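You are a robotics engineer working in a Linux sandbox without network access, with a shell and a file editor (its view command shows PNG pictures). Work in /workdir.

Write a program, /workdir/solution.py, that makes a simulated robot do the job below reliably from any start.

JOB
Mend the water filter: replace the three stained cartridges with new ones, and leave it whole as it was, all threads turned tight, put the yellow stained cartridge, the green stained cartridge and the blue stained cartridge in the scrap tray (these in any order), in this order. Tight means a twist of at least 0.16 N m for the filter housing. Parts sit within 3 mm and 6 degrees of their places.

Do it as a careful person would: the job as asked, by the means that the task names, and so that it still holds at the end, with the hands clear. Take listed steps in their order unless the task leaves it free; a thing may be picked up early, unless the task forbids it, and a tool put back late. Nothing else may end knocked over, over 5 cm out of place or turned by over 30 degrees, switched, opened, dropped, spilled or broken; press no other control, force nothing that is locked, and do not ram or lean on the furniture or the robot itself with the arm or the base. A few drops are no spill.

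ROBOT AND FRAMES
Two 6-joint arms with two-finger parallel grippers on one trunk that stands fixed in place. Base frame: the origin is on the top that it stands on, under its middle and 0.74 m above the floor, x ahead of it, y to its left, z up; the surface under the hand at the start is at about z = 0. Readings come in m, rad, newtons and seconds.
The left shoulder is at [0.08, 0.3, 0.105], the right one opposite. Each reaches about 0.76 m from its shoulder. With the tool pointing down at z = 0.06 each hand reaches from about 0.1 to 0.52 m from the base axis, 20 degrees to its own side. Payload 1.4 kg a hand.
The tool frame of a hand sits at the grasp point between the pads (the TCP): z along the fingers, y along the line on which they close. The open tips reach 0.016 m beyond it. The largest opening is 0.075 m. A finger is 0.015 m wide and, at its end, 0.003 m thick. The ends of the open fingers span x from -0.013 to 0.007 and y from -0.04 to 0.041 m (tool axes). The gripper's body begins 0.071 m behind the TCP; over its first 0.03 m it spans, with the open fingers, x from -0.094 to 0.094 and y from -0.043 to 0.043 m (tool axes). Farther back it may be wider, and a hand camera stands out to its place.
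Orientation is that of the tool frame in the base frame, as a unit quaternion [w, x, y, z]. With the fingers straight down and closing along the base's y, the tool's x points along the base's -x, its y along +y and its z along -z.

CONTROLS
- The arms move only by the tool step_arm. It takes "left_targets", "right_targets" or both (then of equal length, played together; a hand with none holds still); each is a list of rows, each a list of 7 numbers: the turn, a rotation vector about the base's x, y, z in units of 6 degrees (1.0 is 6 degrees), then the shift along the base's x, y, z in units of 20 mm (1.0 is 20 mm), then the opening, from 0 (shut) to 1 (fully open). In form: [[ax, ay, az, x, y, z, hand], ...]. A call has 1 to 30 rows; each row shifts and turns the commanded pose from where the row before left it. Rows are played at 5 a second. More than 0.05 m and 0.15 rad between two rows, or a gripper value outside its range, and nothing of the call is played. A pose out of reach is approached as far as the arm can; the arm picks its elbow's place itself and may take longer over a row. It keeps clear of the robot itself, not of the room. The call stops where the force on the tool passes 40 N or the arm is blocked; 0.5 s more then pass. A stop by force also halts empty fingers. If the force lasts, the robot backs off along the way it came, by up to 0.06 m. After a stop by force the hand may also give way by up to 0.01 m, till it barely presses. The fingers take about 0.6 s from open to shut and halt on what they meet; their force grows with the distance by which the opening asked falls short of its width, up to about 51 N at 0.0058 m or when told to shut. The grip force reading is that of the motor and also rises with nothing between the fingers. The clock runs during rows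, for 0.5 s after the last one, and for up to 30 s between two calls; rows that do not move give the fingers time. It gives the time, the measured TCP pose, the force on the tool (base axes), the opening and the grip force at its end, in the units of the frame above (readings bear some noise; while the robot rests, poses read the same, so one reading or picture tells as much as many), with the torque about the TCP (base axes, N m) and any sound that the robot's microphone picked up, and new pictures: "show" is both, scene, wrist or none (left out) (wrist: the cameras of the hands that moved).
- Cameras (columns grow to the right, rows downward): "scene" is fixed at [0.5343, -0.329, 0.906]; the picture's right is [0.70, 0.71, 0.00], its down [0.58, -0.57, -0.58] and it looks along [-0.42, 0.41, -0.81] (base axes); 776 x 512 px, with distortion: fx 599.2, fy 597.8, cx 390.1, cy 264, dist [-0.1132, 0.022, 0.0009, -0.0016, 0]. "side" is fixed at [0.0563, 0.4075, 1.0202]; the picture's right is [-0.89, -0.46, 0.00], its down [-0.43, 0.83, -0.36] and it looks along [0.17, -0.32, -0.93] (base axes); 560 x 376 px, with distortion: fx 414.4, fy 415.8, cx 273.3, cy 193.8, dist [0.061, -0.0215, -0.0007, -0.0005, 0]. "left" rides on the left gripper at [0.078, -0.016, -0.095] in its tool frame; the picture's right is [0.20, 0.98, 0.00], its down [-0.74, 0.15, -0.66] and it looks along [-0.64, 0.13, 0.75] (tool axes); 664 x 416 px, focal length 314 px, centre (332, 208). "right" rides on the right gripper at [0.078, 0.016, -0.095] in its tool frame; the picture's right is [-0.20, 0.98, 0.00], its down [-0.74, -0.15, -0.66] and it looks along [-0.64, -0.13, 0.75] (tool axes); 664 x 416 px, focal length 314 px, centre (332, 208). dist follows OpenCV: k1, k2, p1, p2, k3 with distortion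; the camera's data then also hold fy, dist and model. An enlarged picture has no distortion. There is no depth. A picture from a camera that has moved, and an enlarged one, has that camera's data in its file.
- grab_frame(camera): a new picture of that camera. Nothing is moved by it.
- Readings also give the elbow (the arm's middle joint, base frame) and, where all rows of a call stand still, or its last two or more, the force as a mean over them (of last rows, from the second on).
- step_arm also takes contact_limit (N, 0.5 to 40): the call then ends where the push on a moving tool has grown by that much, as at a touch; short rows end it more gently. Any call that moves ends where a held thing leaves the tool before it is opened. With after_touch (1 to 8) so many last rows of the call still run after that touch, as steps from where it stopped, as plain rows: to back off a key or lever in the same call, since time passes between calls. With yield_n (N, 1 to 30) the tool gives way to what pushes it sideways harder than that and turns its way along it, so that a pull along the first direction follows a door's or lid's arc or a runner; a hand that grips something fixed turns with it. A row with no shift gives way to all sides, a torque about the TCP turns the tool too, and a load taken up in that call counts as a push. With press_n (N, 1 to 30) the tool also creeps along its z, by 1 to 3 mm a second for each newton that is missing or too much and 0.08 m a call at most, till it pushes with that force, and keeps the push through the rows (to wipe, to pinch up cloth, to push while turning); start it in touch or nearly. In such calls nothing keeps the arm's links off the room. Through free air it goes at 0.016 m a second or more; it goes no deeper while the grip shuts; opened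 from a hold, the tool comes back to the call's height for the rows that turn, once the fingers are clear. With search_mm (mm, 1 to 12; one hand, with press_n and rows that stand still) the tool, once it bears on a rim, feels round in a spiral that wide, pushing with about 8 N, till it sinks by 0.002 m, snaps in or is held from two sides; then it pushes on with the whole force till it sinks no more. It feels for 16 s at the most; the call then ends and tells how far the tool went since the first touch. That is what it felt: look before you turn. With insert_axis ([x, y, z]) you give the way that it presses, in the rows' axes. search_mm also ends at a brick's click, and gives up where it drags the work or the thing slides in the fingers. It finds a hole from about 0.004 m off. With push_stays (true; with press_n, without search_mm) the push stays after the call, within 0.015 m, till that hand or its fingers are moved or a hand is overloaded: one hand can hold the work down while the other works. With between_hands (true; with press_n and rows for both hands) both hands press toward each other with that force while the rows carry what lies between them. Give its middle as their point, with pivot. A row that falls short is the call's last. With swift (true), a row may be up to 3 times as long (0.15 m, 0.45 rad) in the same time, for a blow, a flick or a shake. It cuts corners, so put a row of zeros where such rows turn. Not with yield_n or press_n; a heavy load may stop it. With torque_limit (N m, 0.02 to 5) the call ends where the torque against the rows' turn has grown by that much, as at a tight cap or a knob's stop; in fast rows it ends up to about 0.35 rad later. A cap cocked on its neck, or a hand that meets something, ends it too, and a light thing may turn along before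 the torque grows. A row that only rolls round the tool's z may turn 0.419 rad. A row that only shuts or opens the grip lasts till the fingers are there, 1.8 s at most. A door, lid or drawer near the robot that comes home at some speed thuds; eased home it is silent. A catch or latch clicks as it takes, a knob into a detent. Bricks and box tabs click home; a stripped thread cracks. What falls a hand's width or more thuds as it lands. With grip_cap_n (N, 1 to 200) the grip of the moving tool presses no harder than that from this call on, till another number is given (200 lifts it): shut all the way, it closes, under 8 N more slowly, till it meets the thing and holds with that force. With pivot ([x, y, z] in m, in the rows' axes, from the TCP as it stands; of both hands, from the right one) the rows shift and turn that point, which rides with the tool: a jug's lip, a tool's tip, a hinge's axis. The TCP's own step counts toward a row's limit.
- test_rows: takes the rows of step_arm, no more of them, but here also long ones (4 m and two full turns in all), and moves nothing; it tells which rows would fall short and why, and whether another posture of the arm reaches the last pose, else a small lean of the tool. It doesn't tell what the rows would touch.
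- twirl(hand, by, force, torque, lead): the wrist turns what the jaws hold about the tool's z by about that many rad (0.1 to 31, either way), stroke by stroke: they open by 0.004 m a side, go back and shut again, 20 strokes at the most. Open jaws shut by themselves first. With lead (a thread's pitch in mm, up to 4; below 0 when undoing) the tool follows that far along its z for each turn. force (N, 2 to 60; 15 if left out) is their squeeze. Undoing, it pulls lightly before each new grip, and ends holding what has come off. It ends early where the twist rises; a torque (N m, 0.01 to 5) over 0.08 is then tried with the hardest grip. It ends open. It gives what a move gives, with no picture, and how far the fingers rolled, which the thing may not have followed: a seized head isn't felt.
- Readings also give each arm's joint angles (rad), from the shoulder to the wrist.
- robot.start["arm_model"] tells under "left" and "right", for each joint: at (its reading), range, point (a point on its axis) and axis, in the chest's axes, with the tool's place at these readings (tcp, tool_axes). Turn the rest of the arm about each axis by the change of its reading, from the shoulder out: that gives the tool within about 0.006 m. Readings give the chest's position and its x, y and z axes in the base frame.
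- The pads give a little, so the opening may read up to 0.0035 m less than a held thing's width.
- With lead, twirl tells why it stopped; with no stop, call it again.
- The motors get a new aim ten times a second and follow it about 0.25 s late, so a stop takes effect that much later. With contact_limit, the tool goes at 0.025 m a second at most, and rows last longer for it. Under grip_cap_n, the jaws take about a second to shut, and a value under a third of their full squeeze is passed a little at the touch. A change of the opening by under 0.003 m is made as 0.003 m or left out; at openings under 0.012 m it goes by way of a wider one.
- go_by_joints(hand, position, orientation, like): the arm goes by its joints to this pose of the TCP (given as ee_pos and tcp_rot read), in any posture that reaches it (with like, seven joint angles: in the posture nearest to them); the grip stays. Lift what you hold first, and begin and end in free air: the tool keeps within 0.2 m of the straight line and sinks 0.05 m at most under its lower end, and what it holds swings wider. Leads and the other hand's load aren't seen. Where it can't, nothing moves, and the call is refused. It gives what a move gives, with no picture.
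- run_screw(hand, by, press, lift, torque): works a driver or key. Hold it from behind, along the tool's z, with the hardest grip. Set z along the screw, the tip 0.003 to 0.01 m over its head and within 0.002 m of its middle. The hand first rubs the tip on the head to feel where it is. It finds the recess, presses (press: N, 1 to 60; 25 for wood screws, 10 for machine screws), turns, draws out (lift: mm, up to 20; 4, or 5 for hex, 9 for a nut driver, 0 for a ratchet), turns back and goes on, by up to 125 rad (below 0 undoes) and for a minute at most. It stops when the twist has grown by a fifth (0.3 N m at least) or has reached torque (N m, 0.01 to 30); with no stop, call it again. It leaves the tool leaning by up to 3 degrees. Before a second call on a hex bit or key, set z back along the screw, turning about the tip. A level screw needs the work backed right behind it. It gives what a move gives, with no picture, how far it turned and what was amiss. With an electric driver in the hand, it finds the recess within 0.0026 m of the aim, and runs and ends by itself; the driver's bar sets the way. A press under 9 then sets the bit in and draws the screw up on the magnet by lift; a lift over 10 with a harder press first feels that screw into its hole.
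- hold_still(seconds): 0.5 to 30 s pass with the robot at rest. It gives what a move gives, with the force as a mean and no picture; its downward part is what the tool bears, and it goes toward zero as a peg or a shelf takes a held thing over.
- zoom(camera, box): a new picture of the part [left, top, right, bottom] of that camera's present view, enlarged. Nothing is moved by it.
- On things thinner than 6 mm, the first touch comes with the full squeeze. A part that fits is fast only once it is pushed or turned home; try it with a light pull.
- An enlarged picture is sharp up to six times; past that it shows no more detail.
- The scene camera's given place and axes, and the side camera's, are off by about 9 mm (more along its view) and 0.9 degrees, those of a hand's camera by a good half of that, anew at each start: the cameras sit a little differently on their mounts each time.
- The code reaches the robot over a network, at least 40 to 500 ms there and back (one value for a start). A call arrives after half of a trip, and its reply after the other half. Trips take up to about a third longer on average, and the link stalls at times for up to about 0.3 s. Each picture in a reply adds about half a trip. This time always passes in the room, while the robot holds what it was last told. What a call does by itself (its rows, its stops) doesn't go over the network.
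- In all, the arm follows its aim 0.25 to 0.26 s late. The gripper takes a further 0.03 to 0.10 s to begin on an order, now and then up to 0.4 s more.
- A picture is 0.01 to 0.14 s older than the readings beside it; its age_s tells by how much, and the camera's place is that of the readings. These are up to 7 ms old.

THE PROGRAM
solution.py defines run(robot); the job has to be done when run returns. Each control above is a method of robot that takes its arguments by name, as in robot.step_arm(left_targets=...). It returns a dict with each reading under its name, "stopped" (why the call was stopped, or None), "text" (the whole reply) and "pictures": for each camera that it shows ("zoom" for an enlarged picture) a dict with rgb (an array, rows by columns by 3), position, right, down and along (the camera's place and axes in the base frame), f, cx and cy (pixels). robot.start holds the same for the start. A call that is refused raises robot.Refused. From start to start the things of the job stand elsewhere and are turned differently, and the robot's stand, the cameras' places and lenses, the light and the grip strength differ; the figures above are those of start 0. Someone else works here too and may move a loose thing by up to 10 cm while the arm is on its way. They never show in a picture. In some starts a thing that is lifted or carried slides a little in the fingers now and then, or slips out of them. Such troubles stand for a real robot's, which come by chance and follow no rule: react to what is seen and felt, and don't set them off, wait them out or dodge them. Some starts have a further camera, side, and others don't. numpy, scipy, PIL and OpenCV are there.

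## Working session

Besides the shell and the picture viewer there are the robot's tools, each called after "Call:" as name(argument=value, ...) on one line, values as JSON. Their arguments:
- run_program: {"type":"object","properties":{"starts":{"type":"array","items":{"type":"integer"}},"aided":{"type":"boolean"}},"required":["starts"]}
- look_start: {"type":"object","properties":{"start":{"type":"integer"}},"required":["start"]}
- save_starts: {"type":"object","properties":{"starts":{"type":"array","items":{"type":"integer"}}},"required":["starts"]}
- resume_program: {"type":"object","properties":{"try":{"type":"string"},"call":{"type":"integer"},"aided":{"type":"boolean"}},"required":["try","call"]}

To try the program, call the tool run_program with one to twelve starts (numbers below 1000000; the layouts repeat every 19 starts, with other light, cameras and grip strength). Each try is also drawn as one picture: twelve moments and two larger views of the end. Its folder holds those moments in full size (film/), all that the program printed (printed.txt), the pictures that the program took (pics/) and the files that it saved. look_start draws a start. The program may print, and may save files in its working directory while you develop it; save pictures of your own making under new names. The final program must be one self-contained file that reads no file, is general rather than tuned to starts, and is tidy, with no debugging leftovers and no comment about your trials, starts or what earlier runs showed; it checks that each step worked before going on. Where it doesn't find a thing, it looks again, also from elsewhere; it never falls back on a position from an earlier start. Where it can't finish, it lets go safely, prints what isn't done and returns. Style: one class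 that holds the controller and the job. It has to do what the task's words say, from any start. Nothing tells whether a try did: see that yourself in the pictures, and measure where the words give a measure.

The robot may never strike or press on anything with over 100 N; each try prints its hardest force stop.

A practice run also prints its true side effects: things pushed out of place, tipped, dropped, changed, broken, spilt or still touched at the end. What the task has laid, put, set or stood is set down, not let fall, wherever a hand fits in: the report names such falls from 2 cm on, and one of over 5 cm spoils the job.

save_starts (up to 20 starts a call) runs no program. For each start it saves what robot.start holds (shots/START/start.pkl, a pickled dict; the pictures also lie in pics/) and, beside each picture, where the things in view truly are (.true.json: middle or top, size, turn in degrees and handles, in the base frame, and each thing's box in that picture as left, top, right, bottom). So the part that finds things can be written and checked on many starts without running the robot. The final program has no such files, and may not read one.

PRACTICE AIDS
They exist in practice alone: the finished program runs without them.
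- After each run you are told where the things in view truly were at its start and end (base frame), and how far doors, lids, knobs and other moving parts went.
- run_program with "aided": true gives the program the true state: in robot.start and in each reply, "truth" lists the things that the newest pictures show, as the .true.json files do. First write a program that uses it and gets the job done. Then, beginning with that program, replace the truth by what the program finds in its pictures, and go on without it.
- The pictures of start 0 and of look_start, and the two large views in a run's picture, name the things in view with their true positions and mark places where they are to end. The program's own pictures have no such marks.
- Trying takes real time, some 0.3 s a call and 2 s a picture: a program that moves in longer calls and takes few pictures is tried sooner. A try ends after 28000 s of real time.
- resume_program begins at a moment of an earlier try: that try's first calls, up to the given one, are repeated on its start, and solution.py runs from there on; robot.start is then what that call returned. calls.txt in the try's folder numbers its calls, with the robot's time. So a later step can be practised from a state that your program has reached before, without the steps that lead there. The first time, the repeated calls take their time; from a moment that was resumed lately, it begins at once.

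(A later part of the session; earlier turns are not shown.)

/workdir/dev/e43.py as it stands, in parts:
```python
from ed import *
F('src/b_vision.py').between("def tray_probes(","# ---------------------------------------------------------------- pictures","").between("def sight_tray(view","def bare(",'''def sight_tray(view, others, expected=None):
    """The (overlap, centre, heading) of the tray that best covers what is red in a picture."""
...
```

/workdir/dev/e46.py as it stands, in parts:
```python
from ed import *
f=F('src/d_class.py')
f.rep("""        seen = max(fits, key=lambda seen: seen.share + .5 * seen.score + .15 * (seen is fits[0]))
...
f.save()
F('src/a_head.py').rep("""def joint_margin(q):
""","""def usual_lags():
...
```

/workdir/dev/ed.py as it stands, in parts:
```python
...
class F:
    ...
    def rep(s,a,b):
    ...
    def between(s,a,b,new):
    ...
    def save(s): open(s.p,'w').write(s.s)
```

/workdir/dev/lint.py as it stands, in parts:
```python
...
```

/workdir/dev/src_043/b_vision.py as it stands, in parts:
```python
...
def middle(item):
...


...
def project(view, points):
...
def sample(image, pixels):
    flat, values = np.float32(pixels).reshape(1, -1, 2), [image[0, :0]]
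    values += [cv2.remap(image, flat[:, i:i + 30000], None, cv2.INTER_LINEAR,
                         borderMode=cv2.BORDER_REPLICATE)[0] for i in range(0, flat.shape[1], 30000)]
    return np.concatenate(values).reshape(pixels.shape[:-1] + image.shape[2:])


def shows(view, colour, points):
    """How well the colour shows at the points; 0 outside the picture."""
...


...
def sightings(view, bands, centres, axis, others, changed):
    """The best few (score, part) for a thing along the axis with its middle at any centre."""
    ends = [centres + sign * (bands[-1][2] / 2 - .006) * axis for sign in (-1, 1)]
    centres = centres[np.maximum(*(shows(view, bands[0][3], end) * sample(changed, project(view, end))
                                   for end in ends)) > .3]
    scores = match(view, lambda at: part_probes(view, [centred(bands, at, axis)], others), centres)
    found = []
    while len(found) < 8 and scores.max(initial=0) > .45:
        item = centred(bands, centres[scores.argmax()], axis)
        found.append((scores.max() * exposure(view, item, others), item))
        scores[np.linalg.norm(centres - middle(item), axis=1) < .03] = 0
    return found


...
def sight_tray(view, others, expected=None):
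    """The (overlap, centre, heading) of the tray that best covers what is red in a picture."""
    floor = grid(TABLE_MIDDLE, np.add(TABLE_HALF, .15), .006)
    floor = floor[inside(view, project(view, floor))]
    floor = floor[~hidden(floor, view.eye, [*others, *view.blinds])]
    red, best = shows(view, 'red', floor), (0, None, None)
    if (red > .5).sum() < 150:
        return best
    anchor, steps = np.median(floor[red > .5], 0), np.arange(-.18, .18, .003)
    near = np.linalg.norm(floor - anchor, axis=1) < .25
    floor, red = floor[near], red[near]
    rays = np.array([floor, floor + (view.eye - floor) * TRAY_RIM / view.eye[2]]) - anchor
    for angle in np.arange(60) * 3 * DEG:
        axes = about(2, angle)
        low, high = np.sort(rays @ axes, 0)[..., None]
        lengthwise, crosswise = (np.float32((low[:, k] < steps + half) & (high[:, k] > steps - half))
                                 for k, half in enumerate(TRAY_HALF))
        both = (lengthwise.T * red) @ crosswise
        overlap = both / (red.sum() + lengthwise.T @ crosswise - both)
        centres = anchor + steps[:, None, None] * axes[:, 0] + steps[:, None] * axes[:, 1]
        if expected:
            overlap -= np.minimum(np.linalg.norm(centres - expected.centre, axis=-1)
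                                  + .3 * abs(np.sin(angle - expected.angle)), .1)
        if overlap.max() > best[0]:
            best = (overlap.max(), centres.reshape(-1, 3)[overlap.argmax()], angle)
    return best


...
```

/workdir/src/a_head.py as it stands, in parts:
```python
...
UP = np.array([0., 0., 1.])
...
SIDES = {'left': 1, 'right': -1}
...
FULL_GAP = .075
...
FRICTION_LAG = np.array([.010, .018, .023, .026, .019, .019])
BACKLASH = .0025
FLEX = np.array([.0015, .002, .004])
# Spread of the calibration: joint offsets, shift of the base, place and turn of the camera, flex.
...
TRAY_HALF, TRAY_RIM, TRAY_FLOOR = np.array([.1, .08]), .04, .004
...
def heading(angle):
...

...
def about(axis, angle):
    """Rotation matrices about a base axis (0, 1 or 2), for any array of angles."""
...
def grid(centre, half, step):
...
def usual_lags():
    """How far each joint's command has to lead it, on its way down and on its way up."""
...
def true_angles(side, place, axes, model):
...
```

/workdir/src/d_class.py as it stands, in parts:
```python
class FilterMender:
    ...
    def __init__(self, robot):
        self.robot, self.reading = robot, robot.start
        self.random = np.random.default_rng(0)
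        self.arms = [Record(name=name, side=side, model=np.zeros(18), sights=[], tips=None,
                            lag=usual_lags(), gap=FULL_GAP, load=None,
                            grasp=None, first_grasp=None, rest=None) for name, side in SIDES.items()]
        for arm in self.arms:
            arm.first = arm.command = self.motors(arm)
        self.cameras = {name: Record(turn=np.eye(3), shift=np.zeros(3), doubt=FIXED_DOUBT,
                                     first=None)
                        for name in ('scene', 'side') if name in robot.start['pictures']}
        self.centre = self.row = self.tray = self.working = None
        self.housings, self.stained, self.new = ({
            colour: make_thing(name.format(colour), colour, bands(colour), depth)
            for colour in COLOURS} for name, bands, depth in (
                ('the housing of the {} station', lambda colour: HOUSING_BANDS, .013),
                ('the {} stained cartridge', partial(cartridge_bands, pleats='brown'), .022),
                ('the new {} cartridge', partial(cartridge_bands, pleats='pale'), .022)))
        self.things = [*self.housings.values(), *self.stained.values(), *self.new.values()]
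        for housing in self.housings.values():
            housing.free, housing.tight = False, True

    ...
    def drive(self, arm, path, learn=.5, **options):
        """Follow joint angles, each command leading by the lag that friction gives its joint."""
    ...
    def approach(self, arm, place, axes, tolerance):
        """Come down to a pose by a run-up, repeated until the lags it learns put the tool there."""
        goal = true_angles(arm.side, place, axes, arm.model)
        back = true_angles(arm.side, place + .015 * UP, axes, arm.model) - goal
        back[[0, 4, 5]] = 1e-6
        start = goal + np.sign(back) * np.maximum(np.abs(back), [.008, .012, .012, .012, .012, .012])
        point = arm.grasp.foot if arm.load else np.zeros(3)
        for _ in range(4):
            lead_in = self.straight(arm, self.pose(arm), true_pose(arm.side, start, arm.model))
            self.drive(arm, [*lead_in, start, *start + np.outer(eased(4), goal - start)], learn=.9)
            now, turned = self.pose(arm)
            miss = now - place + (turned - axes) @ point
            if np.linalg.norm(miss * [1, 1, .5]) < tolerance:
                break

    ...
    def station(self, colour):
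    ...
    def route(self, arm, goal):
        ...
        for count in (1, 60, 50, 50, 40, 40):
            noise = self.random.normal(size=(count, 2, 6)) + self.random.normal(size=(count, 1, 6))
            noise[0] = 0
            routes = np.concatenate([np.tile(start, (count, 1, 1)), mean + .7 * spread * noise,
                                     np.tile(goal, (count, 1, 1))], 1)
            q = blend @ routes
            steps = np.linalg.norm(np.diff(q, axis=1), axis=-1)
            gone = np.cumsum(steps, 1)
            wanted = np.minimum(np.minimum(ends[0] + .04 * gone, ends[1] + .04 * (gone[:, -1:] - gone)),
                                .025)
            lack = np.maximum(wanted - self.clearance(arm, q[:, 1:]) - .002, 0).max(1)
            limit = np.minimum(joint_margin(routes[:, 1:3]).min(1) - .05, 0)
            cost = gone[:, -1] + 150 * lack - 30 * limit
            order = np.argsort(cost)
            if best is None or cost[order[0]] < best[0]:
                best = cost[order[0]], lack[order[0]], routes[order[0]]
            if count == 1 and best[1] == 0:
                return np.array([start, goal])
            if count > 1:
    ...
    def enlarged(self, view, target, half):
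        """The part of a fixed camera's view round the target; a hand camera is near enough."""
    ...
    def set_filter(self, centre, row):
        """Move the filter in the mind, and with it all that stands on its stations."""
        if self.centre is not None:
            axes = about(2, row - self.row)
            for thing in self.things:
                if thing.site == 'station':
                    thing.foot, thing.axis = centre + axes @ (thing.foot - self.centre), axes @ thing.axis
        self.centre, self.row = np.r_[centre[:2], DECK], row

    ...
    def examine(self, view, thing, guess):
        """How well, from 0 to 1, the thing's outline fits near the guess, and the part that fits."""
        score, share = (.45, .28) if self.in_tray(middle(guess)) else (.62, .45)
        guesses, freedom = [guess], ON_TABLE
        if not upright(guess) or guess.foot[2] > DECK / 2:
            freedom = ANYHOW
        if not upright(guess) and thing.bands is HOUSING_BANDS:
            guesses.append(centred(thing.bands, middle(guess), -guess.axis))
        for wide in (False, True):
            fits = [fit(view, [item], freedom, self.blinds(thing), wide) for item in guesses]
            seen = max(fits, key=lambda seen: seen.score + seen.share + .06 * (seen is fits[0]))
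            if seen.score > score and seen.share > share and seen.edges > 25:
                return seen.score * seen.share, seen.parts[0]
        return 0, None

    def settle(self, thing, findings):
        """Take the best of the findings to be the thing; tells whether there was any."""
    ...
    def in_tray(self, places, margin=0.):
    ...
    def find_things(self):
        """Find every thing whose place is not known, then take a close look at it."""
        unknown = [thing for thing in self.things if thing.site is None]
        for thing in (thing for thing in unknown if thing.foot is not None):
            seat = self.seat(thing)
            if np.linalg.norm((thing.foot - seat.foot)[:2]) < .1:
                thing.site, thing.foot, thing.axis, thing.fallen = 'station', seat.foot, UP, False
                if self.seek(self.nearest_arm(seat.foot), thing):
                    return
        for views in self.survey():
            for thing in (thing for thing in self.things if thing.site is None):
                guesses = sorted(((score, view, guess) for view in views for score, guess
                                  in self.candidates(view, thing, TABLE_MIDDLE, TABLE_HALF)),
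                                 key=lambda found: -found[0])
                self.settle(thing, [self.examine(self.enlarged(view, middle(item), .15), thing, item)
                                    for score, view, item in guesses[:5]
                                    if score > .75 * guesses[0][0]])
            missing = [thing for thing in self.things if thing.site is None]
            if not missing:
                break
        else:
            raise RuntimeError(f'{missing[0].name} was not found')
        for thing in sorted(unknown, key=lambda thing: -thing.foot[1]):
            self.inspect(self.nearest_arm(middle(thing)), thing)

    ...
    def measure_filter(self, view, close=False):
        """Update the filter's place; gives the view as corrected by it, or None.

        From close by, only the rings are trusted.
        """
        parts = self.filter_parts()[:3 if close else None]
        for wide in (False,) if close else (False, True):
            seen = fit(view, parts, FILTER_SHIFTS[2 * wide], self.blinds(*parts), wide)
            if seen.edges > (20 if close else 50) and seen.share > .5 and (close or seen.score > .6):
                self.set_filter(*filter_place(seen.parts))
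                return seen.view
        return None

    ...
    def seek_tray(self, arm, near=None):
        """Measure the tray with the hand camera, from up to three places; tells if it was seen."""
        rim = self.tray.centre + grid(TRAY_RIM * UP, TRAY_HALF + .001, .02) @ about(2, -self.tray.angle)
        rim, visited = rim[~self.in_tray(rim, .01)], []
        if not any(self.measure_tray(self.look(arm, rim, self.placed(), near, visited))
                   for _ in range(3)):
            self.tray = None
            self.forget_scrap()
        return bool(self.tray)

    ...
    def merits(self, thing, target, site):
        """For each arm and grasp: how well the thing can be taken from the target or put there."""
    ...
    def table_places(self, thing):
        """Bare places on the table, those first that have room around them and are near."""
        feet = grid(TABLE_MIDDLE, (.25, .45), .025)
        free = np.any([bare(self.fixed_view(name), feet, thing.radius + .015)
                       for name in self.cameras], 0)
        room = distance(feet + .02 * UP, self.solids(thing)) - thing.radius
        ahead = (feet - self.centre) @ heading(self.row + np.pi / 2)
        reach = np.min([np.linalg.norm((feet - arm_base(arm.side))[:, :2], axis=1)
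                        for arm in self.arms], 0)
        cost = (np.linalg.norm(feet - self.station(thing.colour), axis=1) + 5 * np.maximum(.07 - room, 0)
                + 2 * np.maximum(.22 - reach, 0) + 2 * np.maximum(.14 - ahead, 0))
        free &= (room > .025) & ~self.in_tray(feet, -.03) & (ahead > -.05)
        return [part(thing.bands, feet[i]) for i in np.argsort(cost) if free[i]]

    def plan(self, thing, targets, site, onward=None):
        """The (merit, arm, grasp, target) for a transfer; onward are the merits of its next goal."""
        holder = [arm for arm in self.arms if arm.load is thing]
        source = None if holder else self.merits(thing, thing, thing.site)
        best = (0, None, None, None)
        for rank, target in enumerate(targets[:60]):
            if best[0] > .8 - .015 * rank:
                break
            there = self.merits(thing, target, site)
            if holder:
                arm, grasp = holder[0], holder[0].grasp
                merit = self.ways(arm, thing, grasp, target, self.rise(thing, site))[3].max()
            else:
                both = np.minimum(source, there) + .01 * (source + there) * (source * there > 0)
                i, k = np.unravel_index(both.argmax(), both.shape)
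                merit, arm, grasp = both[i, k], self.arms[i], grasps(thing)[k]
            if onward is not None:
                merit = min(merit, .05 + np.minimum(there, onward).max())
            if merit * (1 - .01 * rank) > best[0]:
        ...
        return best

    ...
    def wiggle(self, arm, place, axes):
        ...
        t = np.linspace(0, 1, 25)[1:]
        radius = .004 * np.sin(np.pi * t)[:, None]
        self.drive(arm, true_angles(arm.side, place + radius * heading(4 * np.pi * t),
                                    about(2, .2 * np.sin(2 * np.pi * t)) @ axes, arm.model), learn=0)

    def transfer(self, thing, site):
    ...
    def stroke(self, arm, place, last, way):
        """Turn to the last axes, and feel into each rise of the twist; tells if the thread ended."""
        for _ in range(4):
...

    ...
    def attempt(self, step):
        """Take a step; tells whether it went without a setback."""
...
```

```bash
cd /workdir && cat > dev/e47.py <<'EOF'
from ed import *
f=F('src/b_vision.py')
f.rep("""    values += [cv2.remap(image, flat[:, i:i + 30000], None, cv2.INTER_LINEAR,
                         borderMode=cv2.BORDER_REPLICATE)[0] for i in range(0, flat.shape[1], 30000)]
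""","""    for first in range(0, flat.shape[1], 30000):
        values.append(cv2.remap(image, flat[:, first:first + 30000], None, cv2.INTER_LINEAR,
                                borderMode=cv2.BORDER_REPLICATE)[0])
""")
f.rep("""    centres = centres[np.maximum(*(shows(view, bands[0][3], end) * sample(changed, project(view, end))
                                   for end in ends)) > .3]
""","""    hints = [shows(view, bands[0][3], end) * sample(changed, project(view, end)) for end in ends]
    centres = centres[np.maximum(*hints) > .3]
""")
f.rep("""        lengthwise, crosswise = (np.float32((low[:, k] < steps + half) & (high[:, k] > steps - half))
                                 for k, half in enumerate(TRAY_HALF))
        both = (lengthwise.T * red) @ crosswise
        overlap = both / (red.sum() + lengthwise.T @ crosswise - both)
""","""        along, across = (np.float32((low[:, k] < steps + half) & (high[:, k] > steps - half))
                         for k, half in enumerate(TRAY_HALF))
        both = (along.T * red) @ across
        overlap = both / (red.sum() + along.T @ across - both)
""")
f.save()
f=F('src/d_class.py')
f.between("        self.arms = [Record(name=name","        for arm in self.arms:\n            arm.first","""        self.arms = [Record(name=name, side=side, model=np.zeros(18), sights=[], tips=None,
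                            lag=usual_lags(), gap=FULL_GAP, load=None, grasp=None,
                            first_grasp=None, rest=None) for name, side in SIDES.items()]
""")
f.rep("np.maximum(np.abs(back), [.008, .012, .012, .012, .012, .012])","np.maximum(np.abs(back), RUN_UP)")
f.rep("""            wanted = np.minimum(np.minimum(ends[0] + .04 * gone, ends[1] + .04 * (gone[:, -1:] - gone)),
                                .025)
""","""            wanted = np.minimum(ends[0] + .04 * gone, ends[1] + .04 * (gone[:, -1:] - gone))
            wanted = np.minimum(wanted, .025)
""")
f.rep("""            for thing in self.things:
                if thing.site == 'station':
                    thing.foot, thing.axis = centre + axes @ (thing.foot - self.centre), axes @ thing.axis
""","""            for thing in (thing for thing in self.things if thing.site == 'station'):
                thing.foot = centre + axes @ (thing.foot - self.centre)
                thing.axis = axes @ thing.axis
""")
f.rep("How well, from 0 to 1, the thing's outline fits near the guess, and the part that fits.","How well, from 0 to 1, the thing fits near the guess, and the part that fits best.")
f.rep("""                self.settle(thing, [self.examine(self.enlarged(view, middle(item), .15), thing, item)
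                                    for score, view, item in guesses[:5]
                                    if score > .75 * guesses[0][0]])
""","""                findings = [self.examine(self.enlarged(view, middle(item), .15), thing, item)
                            for score, view, item in guesses[:5] if score > .75 * guesses[0][0]]
                self.settle(thing, findings)
""")
f.rep("""            if seen.edges > (20 if close else 50) and seen.share > .5 and (close or seen.score > .6):
""","""            if seen.share > .5 and (seen.edges > 20 if close else
                                    seen.edges > 50 and seen.score > .6):
""")
f.rep("""        rim = self.tray.centre + grid(TRAY_RIM * UP, TRAY_HALF + .001, .02) @ about(2, -self.tray.angle)
        rim, visited = rim[~self.in_tray(rim, .01)], []
""","""        axes, visited = about(2, self.tray.angle), []
        top = self.tray.centre + grid(TRAY_RIM * UP, TRAY_HALF + .001, .02) @ axes.T
        rim = top[~self.in_tray(top, .01)]
""")
f.rep("""        cost = (np.linalg.norm(feet - self.station(thing.colour), axis=1) + 5 * np.maximum(.07 - room, 0)
                + 2 * np.maximum(.22 - reach, 0) + 2 * np.maximum(.14 - ahead, 0))
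""","""        cost = (np.linalg.norm(feet - self.station(thing.colour), axis=1)
                + [5, 2, 2] @ np.maximum([.07 - room, .22 - reach, .14 - ahead], 0))
""")
f.rep("The (merit, arm, grasp, target) for a transfer; onward are the merits of its next goal.","The (merit, arm, grasp, target) for a transfer; onward are the next goal's merits.")
f.rep("""        radius = .004 * np.sin(np.pi * t)[:, None]
        self.drive(arm, true_angles(arm.side, place + radius * heading(4 * np.pi * t),
                                    about(2, .2 * np.sin(2 * np.pi * t)) @ axes, arm.model), learn=0)
""","""        places = place + .004 * np.sin(np.pi * t)[:, None] * heading(4 * np.pi * t)
        twisted = about(2, .2 * np.sin(2 * np.pi * t)) @ axes
        self.drive(arm, true_angles(arm.side, places, twisted, arm.model), learn=0)
""")
f.rep("Turn to the last axes, and feel into each rise of the twist; tells if the thread ended.","Turn to the last axes, feeling into each rise of the twist; tells if the thread ends.")
f.rep("""        for arm in self.arms:
            if arm.load:
                self.attempt(partial(self.put_aside, arm))
""","""        for arm, _ in product(self.arms, range(3)):
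            if arm.load:
                self.attempt(partial(self.put_aside, arm))
""")
f.save()
F('src/a_head.py').rep("BACKLASH = .0025\n","RUN_UP = np.array([.008, .012, .012, .012, .012, .012])\nBACKLASH = .0025\n").save()
EOF
cd dev && python e47.py && cd .. && python dev/lint.py && python dev/build.py noside=2 && cp -r src dev/src_047
```

```text
2060 lines
```

Call:
run_program(starts=[86,88,89,90,92,93,94,95,98,99,102,103], aided=true)

```text
start 86: the program ran to its end; ended at 1607 s after 722 calls; force stops 0; side effects: none; picture: runs/043_start86/film.png
truly, at the start (base frame, m): filter cartridge middle [0.21, -0.417, 0.048], turned 87.0 degrees; filter cartridge middle [0.192, -0.266, 0.048], turned 19.0 degrees; filter cartridge middle [0.214, -0.118, 0.048], turned 94.0 degrees; filter housing middle [0.345, 0.037, 0.093], turned -90.0 degrees; filter housing middle [0.345, -0.058, 0.093], turned -90.0 degrees; filter housing middle [0.346, -0.153, 0.093], turned -90.0 degrees; stained cartridge middle [0.345, 0.037, 0.082], turned -90.0 degrees; stained cartridge middle [0.346, -0.058, 0.082], turned -90.0 degrees; stained cartridge middle [0.346, -0.153, 0.082], turned -90.0 degrees; filter scrap top [0.295, 0.215, 0.004], turned -90.0 degrees; scrap tray middle [0.295, 0.215, 0.02], turned -90.0 degrees; leaflet middle [0.526, 0.168, 0.133], turned -91.0 degrees; filter base middle [0.345, -0.085, 0.085], turned -90.0 degrees; limiter ring middle [0.205, -0.635, 0.005], turned -90.0 degrees; swivel spout middle [0.345, -0.713, 0.052], turned 0.0 degrees; spout rest middle [0.345, -0.713, 0.023], turned 0.0 degrees
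truly, at the end (base frame, m): filter cartridge middle [0.344, 0.037, 0.082], turned -138.0 degrees; filter cartridge middle [0.345, -0.058, 0.082], turned 105.0 degrees; filter cartridge middle [0.345, -0.153, 0.082], turned 98.0 degrees; filter housing middle [0.344, 0.037, 0.093], turned 95.0 degrees; filter housing middle [0.345, -0.058, 0.093], turned 150.0 degrees; filter housing middle [0.345, -0.153, 0.093], turned 84.0 degrees; stained cartridge middle [0.241, 0.191, 0.052], turned -115.0 degrees; stained cartridge middle [0.332, 0.256, 0.052], turned -67.0 degrees; stained cartridge middle [0.249, 0.254, 0.052], turned 34.0 degrees; filter scrap top [0.295, 0.215, 0.004], turned -90.0 degrees; limiter ring middle [0.205, -0.635, 0.005], turned -90.0 degrees; glide ring middle [0.205, -0.725, 0.004], turned -90.0 degrees; swivel spout middle [0.345, -0.713, 0.052], turned 0.0 degrees; spout rest middle [0.345, -0.713, 0.023], turned 0.0 degrees; scrap tray middle [0.295, 0.215, 0.02], turned -90.0 degrees; foot ring middle [0.205, -0.825, 0.006], turned -90.0 degrees
The job is done.

start 88: the program ran to its end; ended at 1580 s after 736 calls; force stops 0; side effects: none; picture: runs/043_start88/film.png
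truly, at the start (base frame, m): filter cartridge middle [0.144, -0.183, 0.048], turned -75.0 degrees; filter cartridge middle [0.237, 0.015, 0.048], turned 72.0 degrees; filter cartridge middle [0.161, 0.008, 0.048], turned 129.0 degrees; filter housing middle [0.345, 0.137, 0.093], turned -90.0 degrees; filter housing middle [0.345, 0.042, 0.093], turned -90.0 degrees; filter housing middle [0.345, -0.053, 0.093], turned -90.0 degrees; stained cartridge middle [0.345, 0.137, 0.082], turned -90.0 degrees; stained cartridge middle [0.345, 0.042, 0.082], turned -90.0 degrees; stained cartridge middle [0.345, -0.053, 0.082], turned -90.0 degrees; filter scrap top [0.295, 0.315, 0.004], turned -90.0 degrees; leaflet middle [0.546, 0.262, 0.133], turned -89.0 degrees; scrap tray middle [0.295, 0.315, 0.02], turned -90.0 degrees; filter base middle [0.345, 0.015, 0.085], turned -90.0 degrees; limiter ring middle [0.205, -0.535, 0.005], turned -90.0 degrees; swivel spout middle [0.345, -0.613, 0.052], turned 0.0 degrees; spout rest middle [0.345, -0.613, 0.023], turned 0.0 degrees
truly, at the end (base frame, m): filter cartridge middle [0.345, 0.137, 0.082], turned 29.0 degrees; filter cartridge middle [0.344, 0.042, 0.082], turned 67.0 degrees; filter cartridge middle [0.345, -0.053, 0.082], turned 112.0 degrees; filter housing middle [0.345, 0.137, 0.093], turned 124.0 degrees; filter housing middle [0.345, 0.042, 0.093], turned 176.0 degrees; filter housing middle [0.344, -0.053, 0.093], turned 79.0 degrees; stained cartridge middle [0.267, 0.28, 0.052], turned -89.0 degrees; stained cartridge middle [0.315, 0.353, 0.052], turned -15.0 degrees; stained cartridge middle [0.238, 0.354, 0.052], turned 12.0 degrees; filter scrap top [0.295, 0.315, 0.004], turned -90.0 degrees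; limiter ring middle [0.205, -0.535, 0.005], turned -90.0 degrees; glide ring middle [0.205, -0.625, 0.004], turned -90.0 degrees; swivel spout middle [0.345, -0.613, 0.052], turned 0.0 degrees; foot ring middle [0.205, -0.725, 0.006], turned -90.0 degrees; spout rest middle [0.345, -0.613, 0.023], turned 0.0 degrees; scrap tray middle [0.295, 0.315, 0.02], turned -90.0 degrees
Setback: the left arm was stopped in row 7 (left hand): the held thing left the tool; the commanded pose is now the measured one.
The job is done.

start 89: the program ran to its end; ended at 1664 s after 701 calls; force stops 0; side effects: none; picture: runs/043_start89/film.png
truly, at the start (base frame, m): filter cartridge middle [0.234, -0.297, 0.048], turned -32.0 degrees; filter cartridge middle [0.172, -0.185, 0.048], turned 75.0 degrees; filter cartridge middle [0.217, 0.022, 0.048], turned 79.0 degrees; filter housing middle [0.345, 0.087, 0.093], turned -90.0 degrees; filter housing middle [0.345, -0.008, 0.093], turned -90.0 degrees; filter housing middle [0.345, -0.103, 0.093], turned -90.0 degrees; stained cartridge middle [0.345, 0.087, 0.082], turned -90.0 degrees; stained cartridge middle [0.345, -0.008, 0.082], turned -90.0 degrees; stained cartridge middle [0.345, -0.103, 0.082], turned -90.0 degrees; filter scrap top [0.295, 0.265, 0.004], turned -90.0 degrees; scrap tray middle [0.295, 0.265, 0.02], turned -90.0 degrees; leaflet middle [0.567, 0.181, 0.133], turned -91.0 degrees; filter base middle [0.345, -0.035, 0.085], turned -90.0 degrees; limiter ring middle [0.205, -0.585, 0.005], turned -90.0 degrees; swivel spout middle [0.345, -0.663, 0.052], turned 0.0 degrees; spout rest middle [0.345, -0.663, 0.023], turned 0.0 degrees
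truly, at the end (base frame, m): filter cartridge middle [0.344, 0.087, 0.082], turned 67.0 degrees; filter cartridge middle [0.344, -0.008, 0.082], turned 139.0 degrees; filter cartridge middle [0.345, -0.103, 0.082], turned 93.0 degrees; filter housing middle [0.344, 0.087, 0.093], turned 139.0 degrees; filter housing middle [0.345, -0.008, 0.093], turned 82.0 degrees; filter housing middle [0.345, -0.103, 0.093], turned 51.0 degrees; stained cartridge middle [0.277, 0.229, 0.052], turned -29.0 degrees; stained cartridge middle [0.327, 0.303, 0.052], turned -53.0 degrees; stained cartridge middle [0.245, 0.3, 0.052], turned 19.0 degrees; filter scrap top [0.295, 0.265, 0.004], turned -90.0 degrees; limiter ring middle [0.205, -0.585, 0.005], turned -90.0 degrees; glide ring middle [0.205, -0.675, 0.004], turned -90.0 degrees; swivel spout middle [0.345, -0.663, 0.052], turned 0.0 degrees; spout rest middle [0.345, -0.663, 0.023], turned 0.0 degrees; scrap tray middle [0.295, 0.265, 0.02], turned -90.0 degrees; foot ring middle [0.205, -0.775, 0.006], turned -90.0 degrees
The job is done.

start 90: the program ran to its end; ended at 1501 s after 667 calls; force stops 0; side effects: none; picture: runs/043_start90/film.png
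truly, at the start (base frame, m): filter cartridge middle [0.006, -0.116, 0.048], turned 17.0 degrees; filter cartridge middle [0.109, 0.07, 0.048], turned 139.0 degrees; filter cartridge middle [0.208, 0.075, 0.048], turned -64.0 degrees; filter housing middle [0.341, 0.065, 0.093], turned -135.0 degrees; filter housing middle [0.274, -0.002, 0.093], turned -135.0 degrees; filter housing middle [0.206, -0.069, 0.093], turned -135.0 degrees; stained cartridge middle [0.341, 0.065, 0.082], turned -135.0 degrees; stained cartridge middle [0.274, -0.002, 0.082], turned -135.0 degrees; stained cartridge middle [0.206, -0.069, 0.082], turned -135.0 degrees; filter scrap top [0.431, 0.226, 0.004], turned -135.0 degrees; scrap tray middle [0.431, 0.226, 0.02], turned -135.0 degrees; filter base middle [0.255, -0.021, 0.085], turned -135.0 degrees; leaflet middle [0.583, -0.024, 0.133], turned -135.0 degrees
truly, at the end (base frame, m): filter cartridge middle [0.333, 0.073, 0.082], turned -44.0 degrees; filter cartridge middle [0.269, 0.003, 0.082], turned 71.0 degrees; filter cartridge middle [0.205, -0.067, 0.082], turned -103.0 degrees; filter housing middle [0.333, 0.073, 0.093], turned -87.0 degrees; filter housing middle [0.269, 0.003, 0.093], turned 124.0 degrees; filter housing middle [0.204, -0.067, 0.093], turned 100.0 degrees; stained cartridge middle [0.367, 0.247, 0.052], turned -50.0 degrees; stained cartridge middle [0.485, 0.232, 0.052], turned -63.0 degrees; stained cartridge middle [0.43, 0.294, 0.052], turned -34.0 degrees; filter scrap top [0.431, 0.226, 0.004], turned -135.0 degrees; swivel spout middle [-0.19, -0.465, 0.052], turned -45.0 degrees; spout rest middle [-0.189, -0.465, 0.023], turned -45.0 degrees
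truly, parts that move: third window handle turns from 0 (shut) to 90 (open) degrees: 0 at the start, 0 to 0 on the way, 0 at the end
The job is done.

start 92: the program ran to its end; ended at 1634 s after 689 calls; force stops 0; side effects: none; picture: runs/043_start92/film.png
truly, at the start (base frame, m): filter cartridge middle [0.442, -0.309, 0.048], turned 11.0 degrees; filter cartridge middle [0.279, -0.364, 0.048], turned 22.0 degrees; filter cartridge middle [0.239, -0.214, 0.048], turned 28.0 degrees; filter housing middle [0.345, 0.037, 0.093], turned -90.0 degrees; filter housing middle [0.345, -0.058, 0.093], turned -90.0 degrees; filter housing middle [0.346, -0.153, 0.093], turned -90.0 degrees; stained cartridge middle [0.345, 0.037, 0.082], turned -90.0 degrees; stained cartridge middle [0.345, -0.058, 0.082], turned -90.0 degrees; stained cartridge middle [0.346, -0.153, 0.082], turned -90.0 degrees; filter scrap top [0.295, 0.215, 0.004], turned -90.0 degrees; leaflet middle [0.557, 0.245, 0.133], turned -84.0 degrees; scrap tray middle [0.295, 0.215, 0.02], turned -90.0 degrees; filter base middle [0.345, -0.085, 0.085], turned -90.0 degrees; limiter ring middle [0.205, -0.635, 0.005], turned -90.0 degrees; swivel spout middle [0.345, -0.713, 0.052], turned 0.0 degrees; spout rest middle [0.345, -0.713, 0.023], turned 0.0 degrees
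truly, at the end (base frame, m): filter cartridge middle [0.344, 0.037, 0.082], turned 68.0 degrees; filter cartridge middle [0.344, -0.058, 0.082], turned 102.0 degrees; filter cartridge middle [0.344, -0.153, 0.082], turned -9.0 degrees; filter housing middle [0.343, 0.037, 0.093], turned 69.0 degrees; filter housing middle [0.344, -0.058, 0.093], turned 153.0 degrees; filter housing middle [0.344, -0.153, 0.093], turned 75.0 degrees; stained cartridge middle [0.262, 0.192, 0.052], turned -149.0 degrees; stained cartridge middle [0.332, 0.254, 0.052], turned 9.0 degrees; stained cartridge middle [0.25, 0.254, 0.052], turned 102.0 degrees; filter scrap top [0.295, 0.215, 0.004], turned -90.0 degrees; limiter ring middle [0.205, -0.635, 0.005], turned -90.0 degrees; glide ring middle [0.205, -0.725, 0.004], turned -90.0 degrees; swivel spout middle [0.345, -0.713, 0.052], turned 0.0 degrees; spout rest middle [0.345, -0.713, 0.023], turned 0.0 degrees; foot ring middle [0.205, -0.825, 0.006], turned -90.0 degrees; scrap tray middle [0.295, 0.215, 0.02], turned -90.0 degrees
The job is done.

start 93: the program ran to its end; ended at 1487 s after 682 calls; force stops 0; side effects: none; picture: runs/043_start93/film.png
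truly, at the start (base frame, m): filter cartridge middle [0.239, 0.11, 0.048], turned 77.0 degrees; filter cartridge middle [0.39, -0.245, 0.048], turned -142.0 degrees; filter cartridge middle [0.231, -0.206, 0.048], turned 94.0 degrees; filter housing middle [0.395, 0.187, 0.093], turned -90.0 degrees; filter housing middle [0.395, 0.092, 0.093], turned -90.0 degrees; filter housing middle [0.395, -0.003, 0.093], turned -90.0 degrees; stained cartridge middle [0.395, 0.187, 0.082], turned -90.0 degrees; stained cartridge middle [0.395, 0.092, 0.082], turned -90.0 degrees; stained cartridge middle [0.395, -0.003, 0.082], turned -90.0 degrees; filter scrap top [0.345, 0.365, 0.004], turned -90.0 degrees; scrap tray middle [0.345, 0.365, 0.02], turned -90.0 degrees; leaflet middle [0.588, 0.286, 0.133], turned -89.0 degrees; filter base middle [0.395, 0.065, 0.085], turned -90.0 degrees; limiter ring middle [0.255, -0.485, 0.005], turned -90.0 degrees; swivel spout middle [0.395, -0.563, 0.052], turned 0.0 degrees; spout rest middle [0.395, -0.563, 0.023], turned 0.0 degrees
truly, at the end (base frame, m): filter cartridge middle [0.395, 0.187, 0.082], turned 88.0 degrees; filter cartridge middle [0.395, 0.092, 0.082], turned -152.0 degrees; filter cartridge middle [0.395, -0.003, 0.082], turned 108.0 degrees; filter housing middle [0.395, 0.187, 0.093], turned 130.0 degrees; filter housing middle [0.395, 0.092, 0.093], turned 151.0 degrees; filter housing middle [0.395, -0.003, 0.093], turned 12.0 degrees; stained cartridge middle [0.337, 0.328, 0.052], turned -46.0 degrees; stained cartridge middle [0.386, 0.401, 0.052], turned -30.0 degrees; stained cartridge middle [0.302, 0.402, 0.052], turned 2.0 degrees; filter scrap top [0.345, 0.365, 0.004], turned -90.0 degrees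; limiter ring middle [0.255, -0.485, 0.005], turned -90.0 degrees; glide ring middle [0.255, -0.575, 0.004], turned -90.0 degrees; foot ring middle [0.255, -0.675, 0.006], turned -90.0 degrees; swivel spout middle [0.395, -0.563, 0.052], turned 0.0 degrees; spout rest middle [0.395, -0.563, 0.023], turned 0.0 degrees; scrap tray middle [0.345, 0.365, 0.02], turned -90.0 degrees
The job is done.

start 94: the program ran to its end; ended at 1812 s after 706 calls; force stops 0; side effects: none; picture: runs/043_start94/film.png
truly, at the start (base frame, m): filter cartridge middle [0.062, -0.134, 0.048], turned 23.0 degrees; filter cartridge middle [0.207, -0.192, 0.048], turned 156.0 degrees; filter cartridge middle [0.272, -0.337, 0.048], turned 136.0 degrees; filter housing middle [0.295, 0.137, 0.093], turned -90.0 degrees; filter housing middle [0.295, 0.042, 0.093], turned -90.0 degrees; filter housing middle [0.295, -0.053, 0.093], turned -90.0 degrees; stained cartridge middle [0.295, 0.137, 0.082], turned -90.0 degrees; stained cartridge middle [0.295, 0.042, 0.082], turned -90.0 degrees; stained cartridge middle [0.295, -0.053, 0.082], turned -90.0 degrees; filter scrap top [0.245, 0.315, 0.004], turned -90.0 degrees; leaflet middle [0.508, 0.291, 0.133], turned -91.0 degrees; scrap tray middle [0.245, 0.315, 0.02], turned -90.0 degrees; filter base middle [0.295, 0.015, 0.085], turned -90.0 degrees; swivel spout middle [0.295, -0.613, 0.052], turned 0.0 degrees; spout rest middle [0.295, -0.613, 0.023], turned 0.0 degrees; limiter ring middle [0.155, -0.535, 0.005], turned -90.0 degrees
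truly, at the end (base frame, m): filter cartridge middle [0.294, 0.137, 0.082], turned 47.0 degrees; filter cartridge middle [0.294, 0.042, 0.082], turned -127.0 degrees; filter cartridge middle [0.295, -0.053, 0.082], turned 178.0 degrees; filter housing middle [0.294, 0.137, 0.093], turned 132.0 degrees; filter housing middle [0.294, 0.042, 0.093], turned 151.0 degrees; filter housing middle [0.295, -0.053, 0.093], turned -88.0 degrees; stained cartridge middle [0.219, 0.281, 0.052], turned -109.0 degrees; stained cartridge middle [0.293, 0.351, 0.052], turned 36.0 degrees; stained cartridge middle [0.215, 0.355, 0.052], turned 27.0 degrees; filter scrap top [0.245, 0.315, 0.004], turned -90.0 degrees; limiter ring middle [0.155, -0.535, 0.005], turned -90.0 degrees; glide ring middle [0.155, -0.625, 0.004], turned -90.0 degrees; swivel spout middle [0.295, -0.613, 0.052], turned 0.0 degrees; spout rest middle [0.295, -0.613, 0.023], turned 0.0 degrees; foot ring middle [0.155, -0.725, 0.006], turned -90.0 degrees; scrap tray middle [0.245, 0.315, 0.02], turned -90.0 degrees
The job is done.

start 95: the program ran to its end; ended at 1461 s after 668 calls; force stops 0; side effects: none; picture: runs/043_start95/film.png
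truly, at the start (base frame, m): filter cartridge middle [0.19, -0.15, 0.048], turned 37.0 degrees; filter cartridge middle [0.292, -0.246, 0.048], turned 110.0 degrees; filter cartridge middle [0.126, -0.02, 0.048], turned 104.0 degrees; filter housing middle [0.345, 0.187, 0.093], turned -90.0 degrees; filter housing middle [0.345, 0.092, 0.093], turned -90.0 degrees; filter housing middle [0.345, -0.003, 0.093], turned -90.0 degrees; stained cartridge middle [0.345, 0.187, 0.082], turned -90.0 degrees; stained cartridge middle [0.345, 0.092, 0.082], turned -90.0 degrees; stained cartridge middle [0.345, -0.003, 0.082], turned -90.0 degrees; filter scrap top [0.295, 0.365, 0.004], turned -90.0 degrees; leaflet middle [0.542, 0.257, 0.133], turned -94.0 degrees; scrap tray middle [0.295, 0.365, 0.02], turned -90.0 degrees; filter base middle [0.345, 0.065, 0.085], turned -90.0 degrees; swivel spout middle [0.345, -0.563, 0.052], turned 0.0 degrees; limiter ring middle [0.205, -0.485, 0.005], turned -90.0 degrees; spout rest middle [0.345, -0.563, 0.023], turned 0.0 degrees
truly, at the end (base frame, m): filter cartridge middle [0.345, 0.187, 0.082], turned 79.0 degrees; filter cartridge middle [0.344, 0.092, 0.082], turned 175.0 degrees; filter cartridge middle [0.344, -0.002, 0.082], turned 118.0 degrees; filter housing middle [0.345, 0.187, 0.093], turned 122.0 degrees; filter housing middle [0.345, 0.092, 0.093], turned 152.0 degrees; filter housing middle [0.345, -0.003, 0.093], turned 113.0 degrees; stained cartridge middle [0.262, 0.329, 0.052], turned 30.0 degrees; stained cartridge middle [0.333, 0.399, 0.052], turned -1.0 degrees; stained cartridge middle [0.248, 0.402, 0.052], turned 53.0 degrees; filter scrap top [0.295, 0.365, 0.004], turned -90.0 degrees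; limiter ring middle [0.205, -0.485, 0.005], turned -90.0 degrees; glide ring middle [0.205, -0.575, 0.004], turned -90.0 degrees; swivel spout middle [0.345, -0.563, 0.052], turned 0.0 degrees; foot ring middle [0.205, -0.675, 0.006], turned -90.0 degrees; spout rest middle [0.345, -0.563, 0.023], turned 0.0 degrees; scrap tray middle [0.295, 0.365, 0.02], turned -90.0 degrees
The job is done.

start 98: the program ran to its end; ended at 491 s after 251 calls; force stops 0; side effects: filter base was pushed out of place; picture: runs/043_start98/film.png
truly, at the start (base frame, m): filter cartridge middle [0.091, -0.17, 0.048], turned 76.0 degrees; filter cartridge middle [0.25, -0.198, 0.048], turned 90.0 degrees; filter cartridge middle [0.194, 0.018, 0.048], turned -71.0 degrees; filter housing middle [0.345, 0.137, 0.093], turned -90.0 degrees; filter housing middle [0.345, 0.042, 0.093], turned -90.0 degrees; filter housing middle [0.345, -0.053, 0.093], turned -90.0 degrees; stained cartridge middle [0.345, 0.137, 0.082], turned -90.0 degrees; stained cartridge middle [0.345, 0.042, 0.082], turned -90.0 degrees; stained cartridge middle [0.345, -0.053, 0.082], turned -90.0 degrees; filter scrap top [0.295, 0.315, 0.004], turned -90.0 degrees; leaflet middle [0.55, 0.249, 0.133], turned -83.0 degrees; scrap tray middle [0.295, 0.315, 0.02], turned -90.0 degrees; filter base middle [0.345, 0.015, 0.085], turned -90.0 degrees; limiter ring middle [0.205, -0.535, 0.005], turned -90.0 degrees; swivel spout middle [0.345, -0.613, 0.052], turned 0.0 degrees; spout rest middle [0.345, -0.613, 0.023], turned 0.0 degrees
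truly, at the end (base frame, m): filter cartridge middle [0.091, -0.17, 0.048], turned 76.0 degrees; filter cartridge middle [0.25, -0.198, 0.048], turned 90.0 degrees; filter cartridge middle [0.194, 0.018, 0.048], turned -71.0 degrees; filter housing middle [0.332, 0.177, 0.093], turned -99.0 degrees; filter housing middle [0.317, 0.083, 0.093], turned -99.0 degrees; filter housing middle [0.301, -0.011, 0.093], turned -99.0 degrees; stained cartridge middle [0.332, 0.177, 0.082], turned -100.0 degrees; stained cartridge middle [0.317, 0.083, 0.082], turned -100.0 degrees; stained cartridge middle [0.301, -0.011, 0.082], turned -99.0 degrees; filter scrap top [0.295, 0.315, 0.004], turned -90.0 degrees; limiter ring middle [0.205, -0.535, 0.005], turned -90.0 degrees; glide ring middle [0.205, -0.625, 0.004], turned -90.0 degrees; swivel spout middle [0.345, -0.613, 0.052], turned 0.0 degrees; spout rest middle [0.345, -0.613, 0.023], turned 0.0 degrees; scrap tray middle [0.295, 0.315, 0.02], turned -90.0 degrees; foot ring middle [0.205, -0.725, 0.006], turned -90.0 degrees
Setback: the right hand camera does not see the filter.
Setback: the right arm met something on its way.
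Setback: the right hand camera does not see the filter.
Setback: the right arm met something on its way.
Setback: the right hand camera does not see the filter.
Setback: the right hand camera does not see the filter.
Setback: the left hand finds no place to look from.
Setback: the right arm met something on its way.
Setback: the housing of the blue station is not where it was.
Setback: the housing of the blue station is not where it was.
Setback: the housing of the blue station is not where it was.
Setback: the housing of the blue station is not where it was.
Setback: the housing of the blue station is not where it was.
Setback: the housing of the blue station is not where it was.
Not done: the new blue cartridge is not in the filter; the new green cartridge is not in the filter; the new yellow cartridge is not in the filter; the blue stained cartridge is not in the scrap tray; the green stained cartridge is not in the scrap tray; the yellow stained cartridge is not in the scrap tray.

start 99: the program ran to its end; ended at 1619 s after 734 calls; force stops 0; side effects: none; picture: runs/043_start99/film.png
truly, at the start (base frame, m): filter cartridge middle [0.374, -0.21, 0.048], turned -74.0 degrees; filter cartridge middle [0.28, -0.221, 0.048], turned 107.0 degrees; filter cartridge middle [0.171, 0.106, 0.048], turned 104.0 degrees; filter housing middle [0.345, 0.137, 0.093], turned -90.0 degrees; filter housing middle [0.345, 0.042, 0.093], turned -90.0 degrees; filter housing middle [0.345, -0.053, 0.093], turned -90.0 degrees; stained cartridge middle [0.345, 0.137, 0.082], turned -90.0 degrees; stained cartridge middle [0.345, 0.042, 0.082], turned -90.0 degrees; stained cartridge middle [0.345, -0.053, 0.082], turned -90.0 degrees; filter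 scrap top [0.295, 0.315, 0.004], turned -90.0 degrees; leaflet middle [0.536, 0.306, 0.133], turned -96.0 degrees; scrap tray middle [0.295, 0.315, 0.02], turned -90.0 degrees; filter base middle [0.345, 0.015, 0.085], turned -90.0 degrees; limiter ring middle [0.205, -0.535, 0.005], turned -90.0 degrees; swivel spout middle [0.345, -0.613, 0.052], turned 0.0 degrees; spout rest middle [0.345, -0.613, 0.023], turned 0.0 degrees
truly, at the end (base frame, m): filter cartridge middle [0.344, 0.137, 0.082], turned -23.0 degrees; filter cartridge middle [0.345, 0.042, 0.082], turned 168.0 degrees; filter cartridge middle [0.345, -0.052, 0.082], turned 81.0 degrees; filter housing middle [0.345, 0.137, 0.093], turned 131.0 degrees; filter housing middle [0.345, 0.042, 0.093], turned 118.0 degrees; filter housing middle [0.345, -0.053, 0.093], turned -23.0 degrees; stained cartridge middle [0.274, 0.283, 0.052], turned -80.0 degrees; stained cartridge middle [0.332, 0.354, 0.052], turned 1.0 degrees; stained cartridge middle [0.242, 0.352, 0.052], turned 49.0 degrees; filter scrap top [0.295, 0.315, 0.004], turned -90.0 degrees; limiter ring middle [0.205, -0.535, 0.005], turned -90.0 degrees; glide ring middle [0.205, -0.625, 0.004], turned -90.0 degrees; swivel spout middle [0.345, -0.613, 0.052], turned 0.0 degrees; scrap tray middle [0.295, 0.315, 0.02], turned -90.0 degrees; spout rest middle [0.345, -0.613, 0.023], turned 0.0 degrees; foot ring middle [0.205, -0.725, 0.006], turned -90.0 degrees
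The job is done.

start 102: the program ran to its end; ended at 1681 s after 714 calls; force stops 0; side effects: none; picture: runs/043_start102/film.png
truly, at the start (base frame, m): filter cartridge middle [0.286, 0.055, 0.048], turned 136.0 degrees; filter cartridge middle [0.351, -0.257, 0.048], turned -168.0 degrees; filter cartridge middle [0.109, -0.155, 0.048], turned -135.0 degrees; filter housing middle [0.395, 0.287, 0.093], turned -90.0 degrees; filter housing middle [0.395, 0.192, 0.093], turned -90.0 degrees; filter housing middle [0.395, 0.097, 0.093], turned -90.0 degrees; stained cartridge middle [0.395, 0.287, 0.082], turned -90.0 degrees; stained cartridge middle [0.395, 0.192, 0.082], turned -90.0 degrees; stained cartridge middle [0.395, 0.097, 0.082], turned -90.0 degrees; filter scrap top [0.345, 0.465, 0.004], turned -90.0 degrees; filter base middle [0.395, 0.165, 0.085], turned -90.0 degrees; swivel spout middle [0.395, -0.463, 0.052], turned 0.0 degrees; scrap tray middle [0.345, 0.465, 0.02], turned -90.0 degrees; limiter ring middle [0.255, -0.385, 0.005], turned -90.0 degrees; spout rest middle [0.395, -0.463, 0.023], turned 0.0 degrees; glide ring middle [0.255, -0.475, 0.004], turned -90.0 degrees
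truly, at the end (base frame, m): filter cartridge middle [0.394, 0.287, 0.082], turned 120.0 degrees; filter cartridge middle [0.394, 0.192, 0.082], turned -91.0 degrees; filter cartridge middle [0.394, 0.097, 0.082], turned -52.0 degrees; filter housing middle [0.395, 0.287, 0.093], turned 139.0 degrees; filter housing middle [0.395, 0.192, 0.093], turned 132.0 degrees; filter housing middle [0.395, 0.097, 0.093], turned 105.0 degrees; stained cartridge middle [0.295, 0.43, 0.052], turned -2.0 degrees; stained cartridge middle [0.382, 0.503, 0.052], turned 0.0 degrees; stained cartridge middle [0.297, 0.505, 0.052], turned 13.0 degrees; glide ring middle [0.255, -0.475, 0.004], turned -90.0 degrees; foot ring middle [0.255, -0.575, 0.006], turned -90.0 degrees; limiter ring middle [0.255, -0.385, 0.005], turned -90.0 degrees; scrap tray middle [0.345, 0.465, 0.02], turned -90.0 degrees; swivel spout middle [0.395, -0.463, 0.052], turned 0.0 degrees; spout rest middle [0.395, -0.463, 0.023], turned 0.0 degrees
Setback: the place in the scrap tray is not where it was.
Setback: the place in the scrap tray is not where it was.
Setback: the place in the scrap tray is not where it was.
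The job is done.

start 103: the program ran to its end; ended at 1595 s after 713 calls; force stops 0; side effects: none; picture: runs/043_start103/film.png
truly, at the start (base frame, m): filter cartridge middle [0.224, -0.22, 0.048], turned -95.0 degrees; filter cartridge middle [0.191, -0.374, 0.048], turned 135.0 degrees; filter cartridge middle [0.164, -0.136, 0.048], turned 55.0 degrees; filter housing middle [0.345, 0.087, 0.093], turned -90.0 degrees; filter housing middle [0.345, -0.008, 0.093], turned -90.0 degrees; filter housing middle [0.345, -0.103, 0.093], turned -90.0 degrees; stained cartridge middle [0.345, 0.087, 0.082], turned -90.0 degrees; stained cartridge middle [0.345, -0.008, 0.082], turned -90.0 degrees; stained cartridge middle [0.345, -0.103, 0.082], turned -90.0 degrees; filter scrap top [0.295, 0.265, 0.004], turned -90.0 degrees; scrap tray middle [0.295, 0.265, 0.02], turned -90.0 degrees; leaflet middle [0.541, 0.184, 0.133], turned -96.0 degrees; filter base middle [0.345, -0.035, 0.085], turned -90.0 degrees; limiter ring middle [0.205, -0.585, 0.005], turned -90.0 degrees; swivel spout middle [0.345, -0.663, 0.052], turned 0.0 degrees; spout rest middle [0.345, -0.663, 0.023], turned 0.0 degrees
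truly, at the end (base frame, m): filter cartridge middle [0.344, 0.088, 0.082], turned -72.0 degrees; filter cartridge middle [0.344, -0.008, 0.082], turned -91.0 degrees; filter cartridge middle [0.345, -0.102, 0.082], turned 59.0 degrees; filter housing middle [0.345, 0.088, 0.093], turned 117.0 degrees; filter housing middle [0.345, -0.007, 0.093], turned 119.0 degrees; filter housing middle [0.345, -0.102, 0.093], turned 73.0 degrees; stained cartridge middle [0.279, 0.232, 0.052], turned -98.0 degrees; stained cartridge middle [0.33, 0.303, 0.052], turned 57.0 degrees; stained cartridge middle [0.244, 0.3, 0.052], turned -32.0 degrees; filter scrap top [0.295, 0.265, 0.004], turned -90.0 degrees; limiter ring middle [0.205, -0.585, 0.005], turned -90.0 degrees; glide ring middle [0.205, -0.675, 0.004], turned -90.0 degrees; swivel spout middle [0.345, -0.663, 0.052], turned 0.0 degrees; spout rest middle [0.345, -0.663, 0.023], turned 0.0 degrees; foot ring middle [0.205, -0.775, 0.006], turned -90.0 degrees; scrap tray middle [0.295, 0.265, 0.02], turned -90.0 degrees
The job is done.
```

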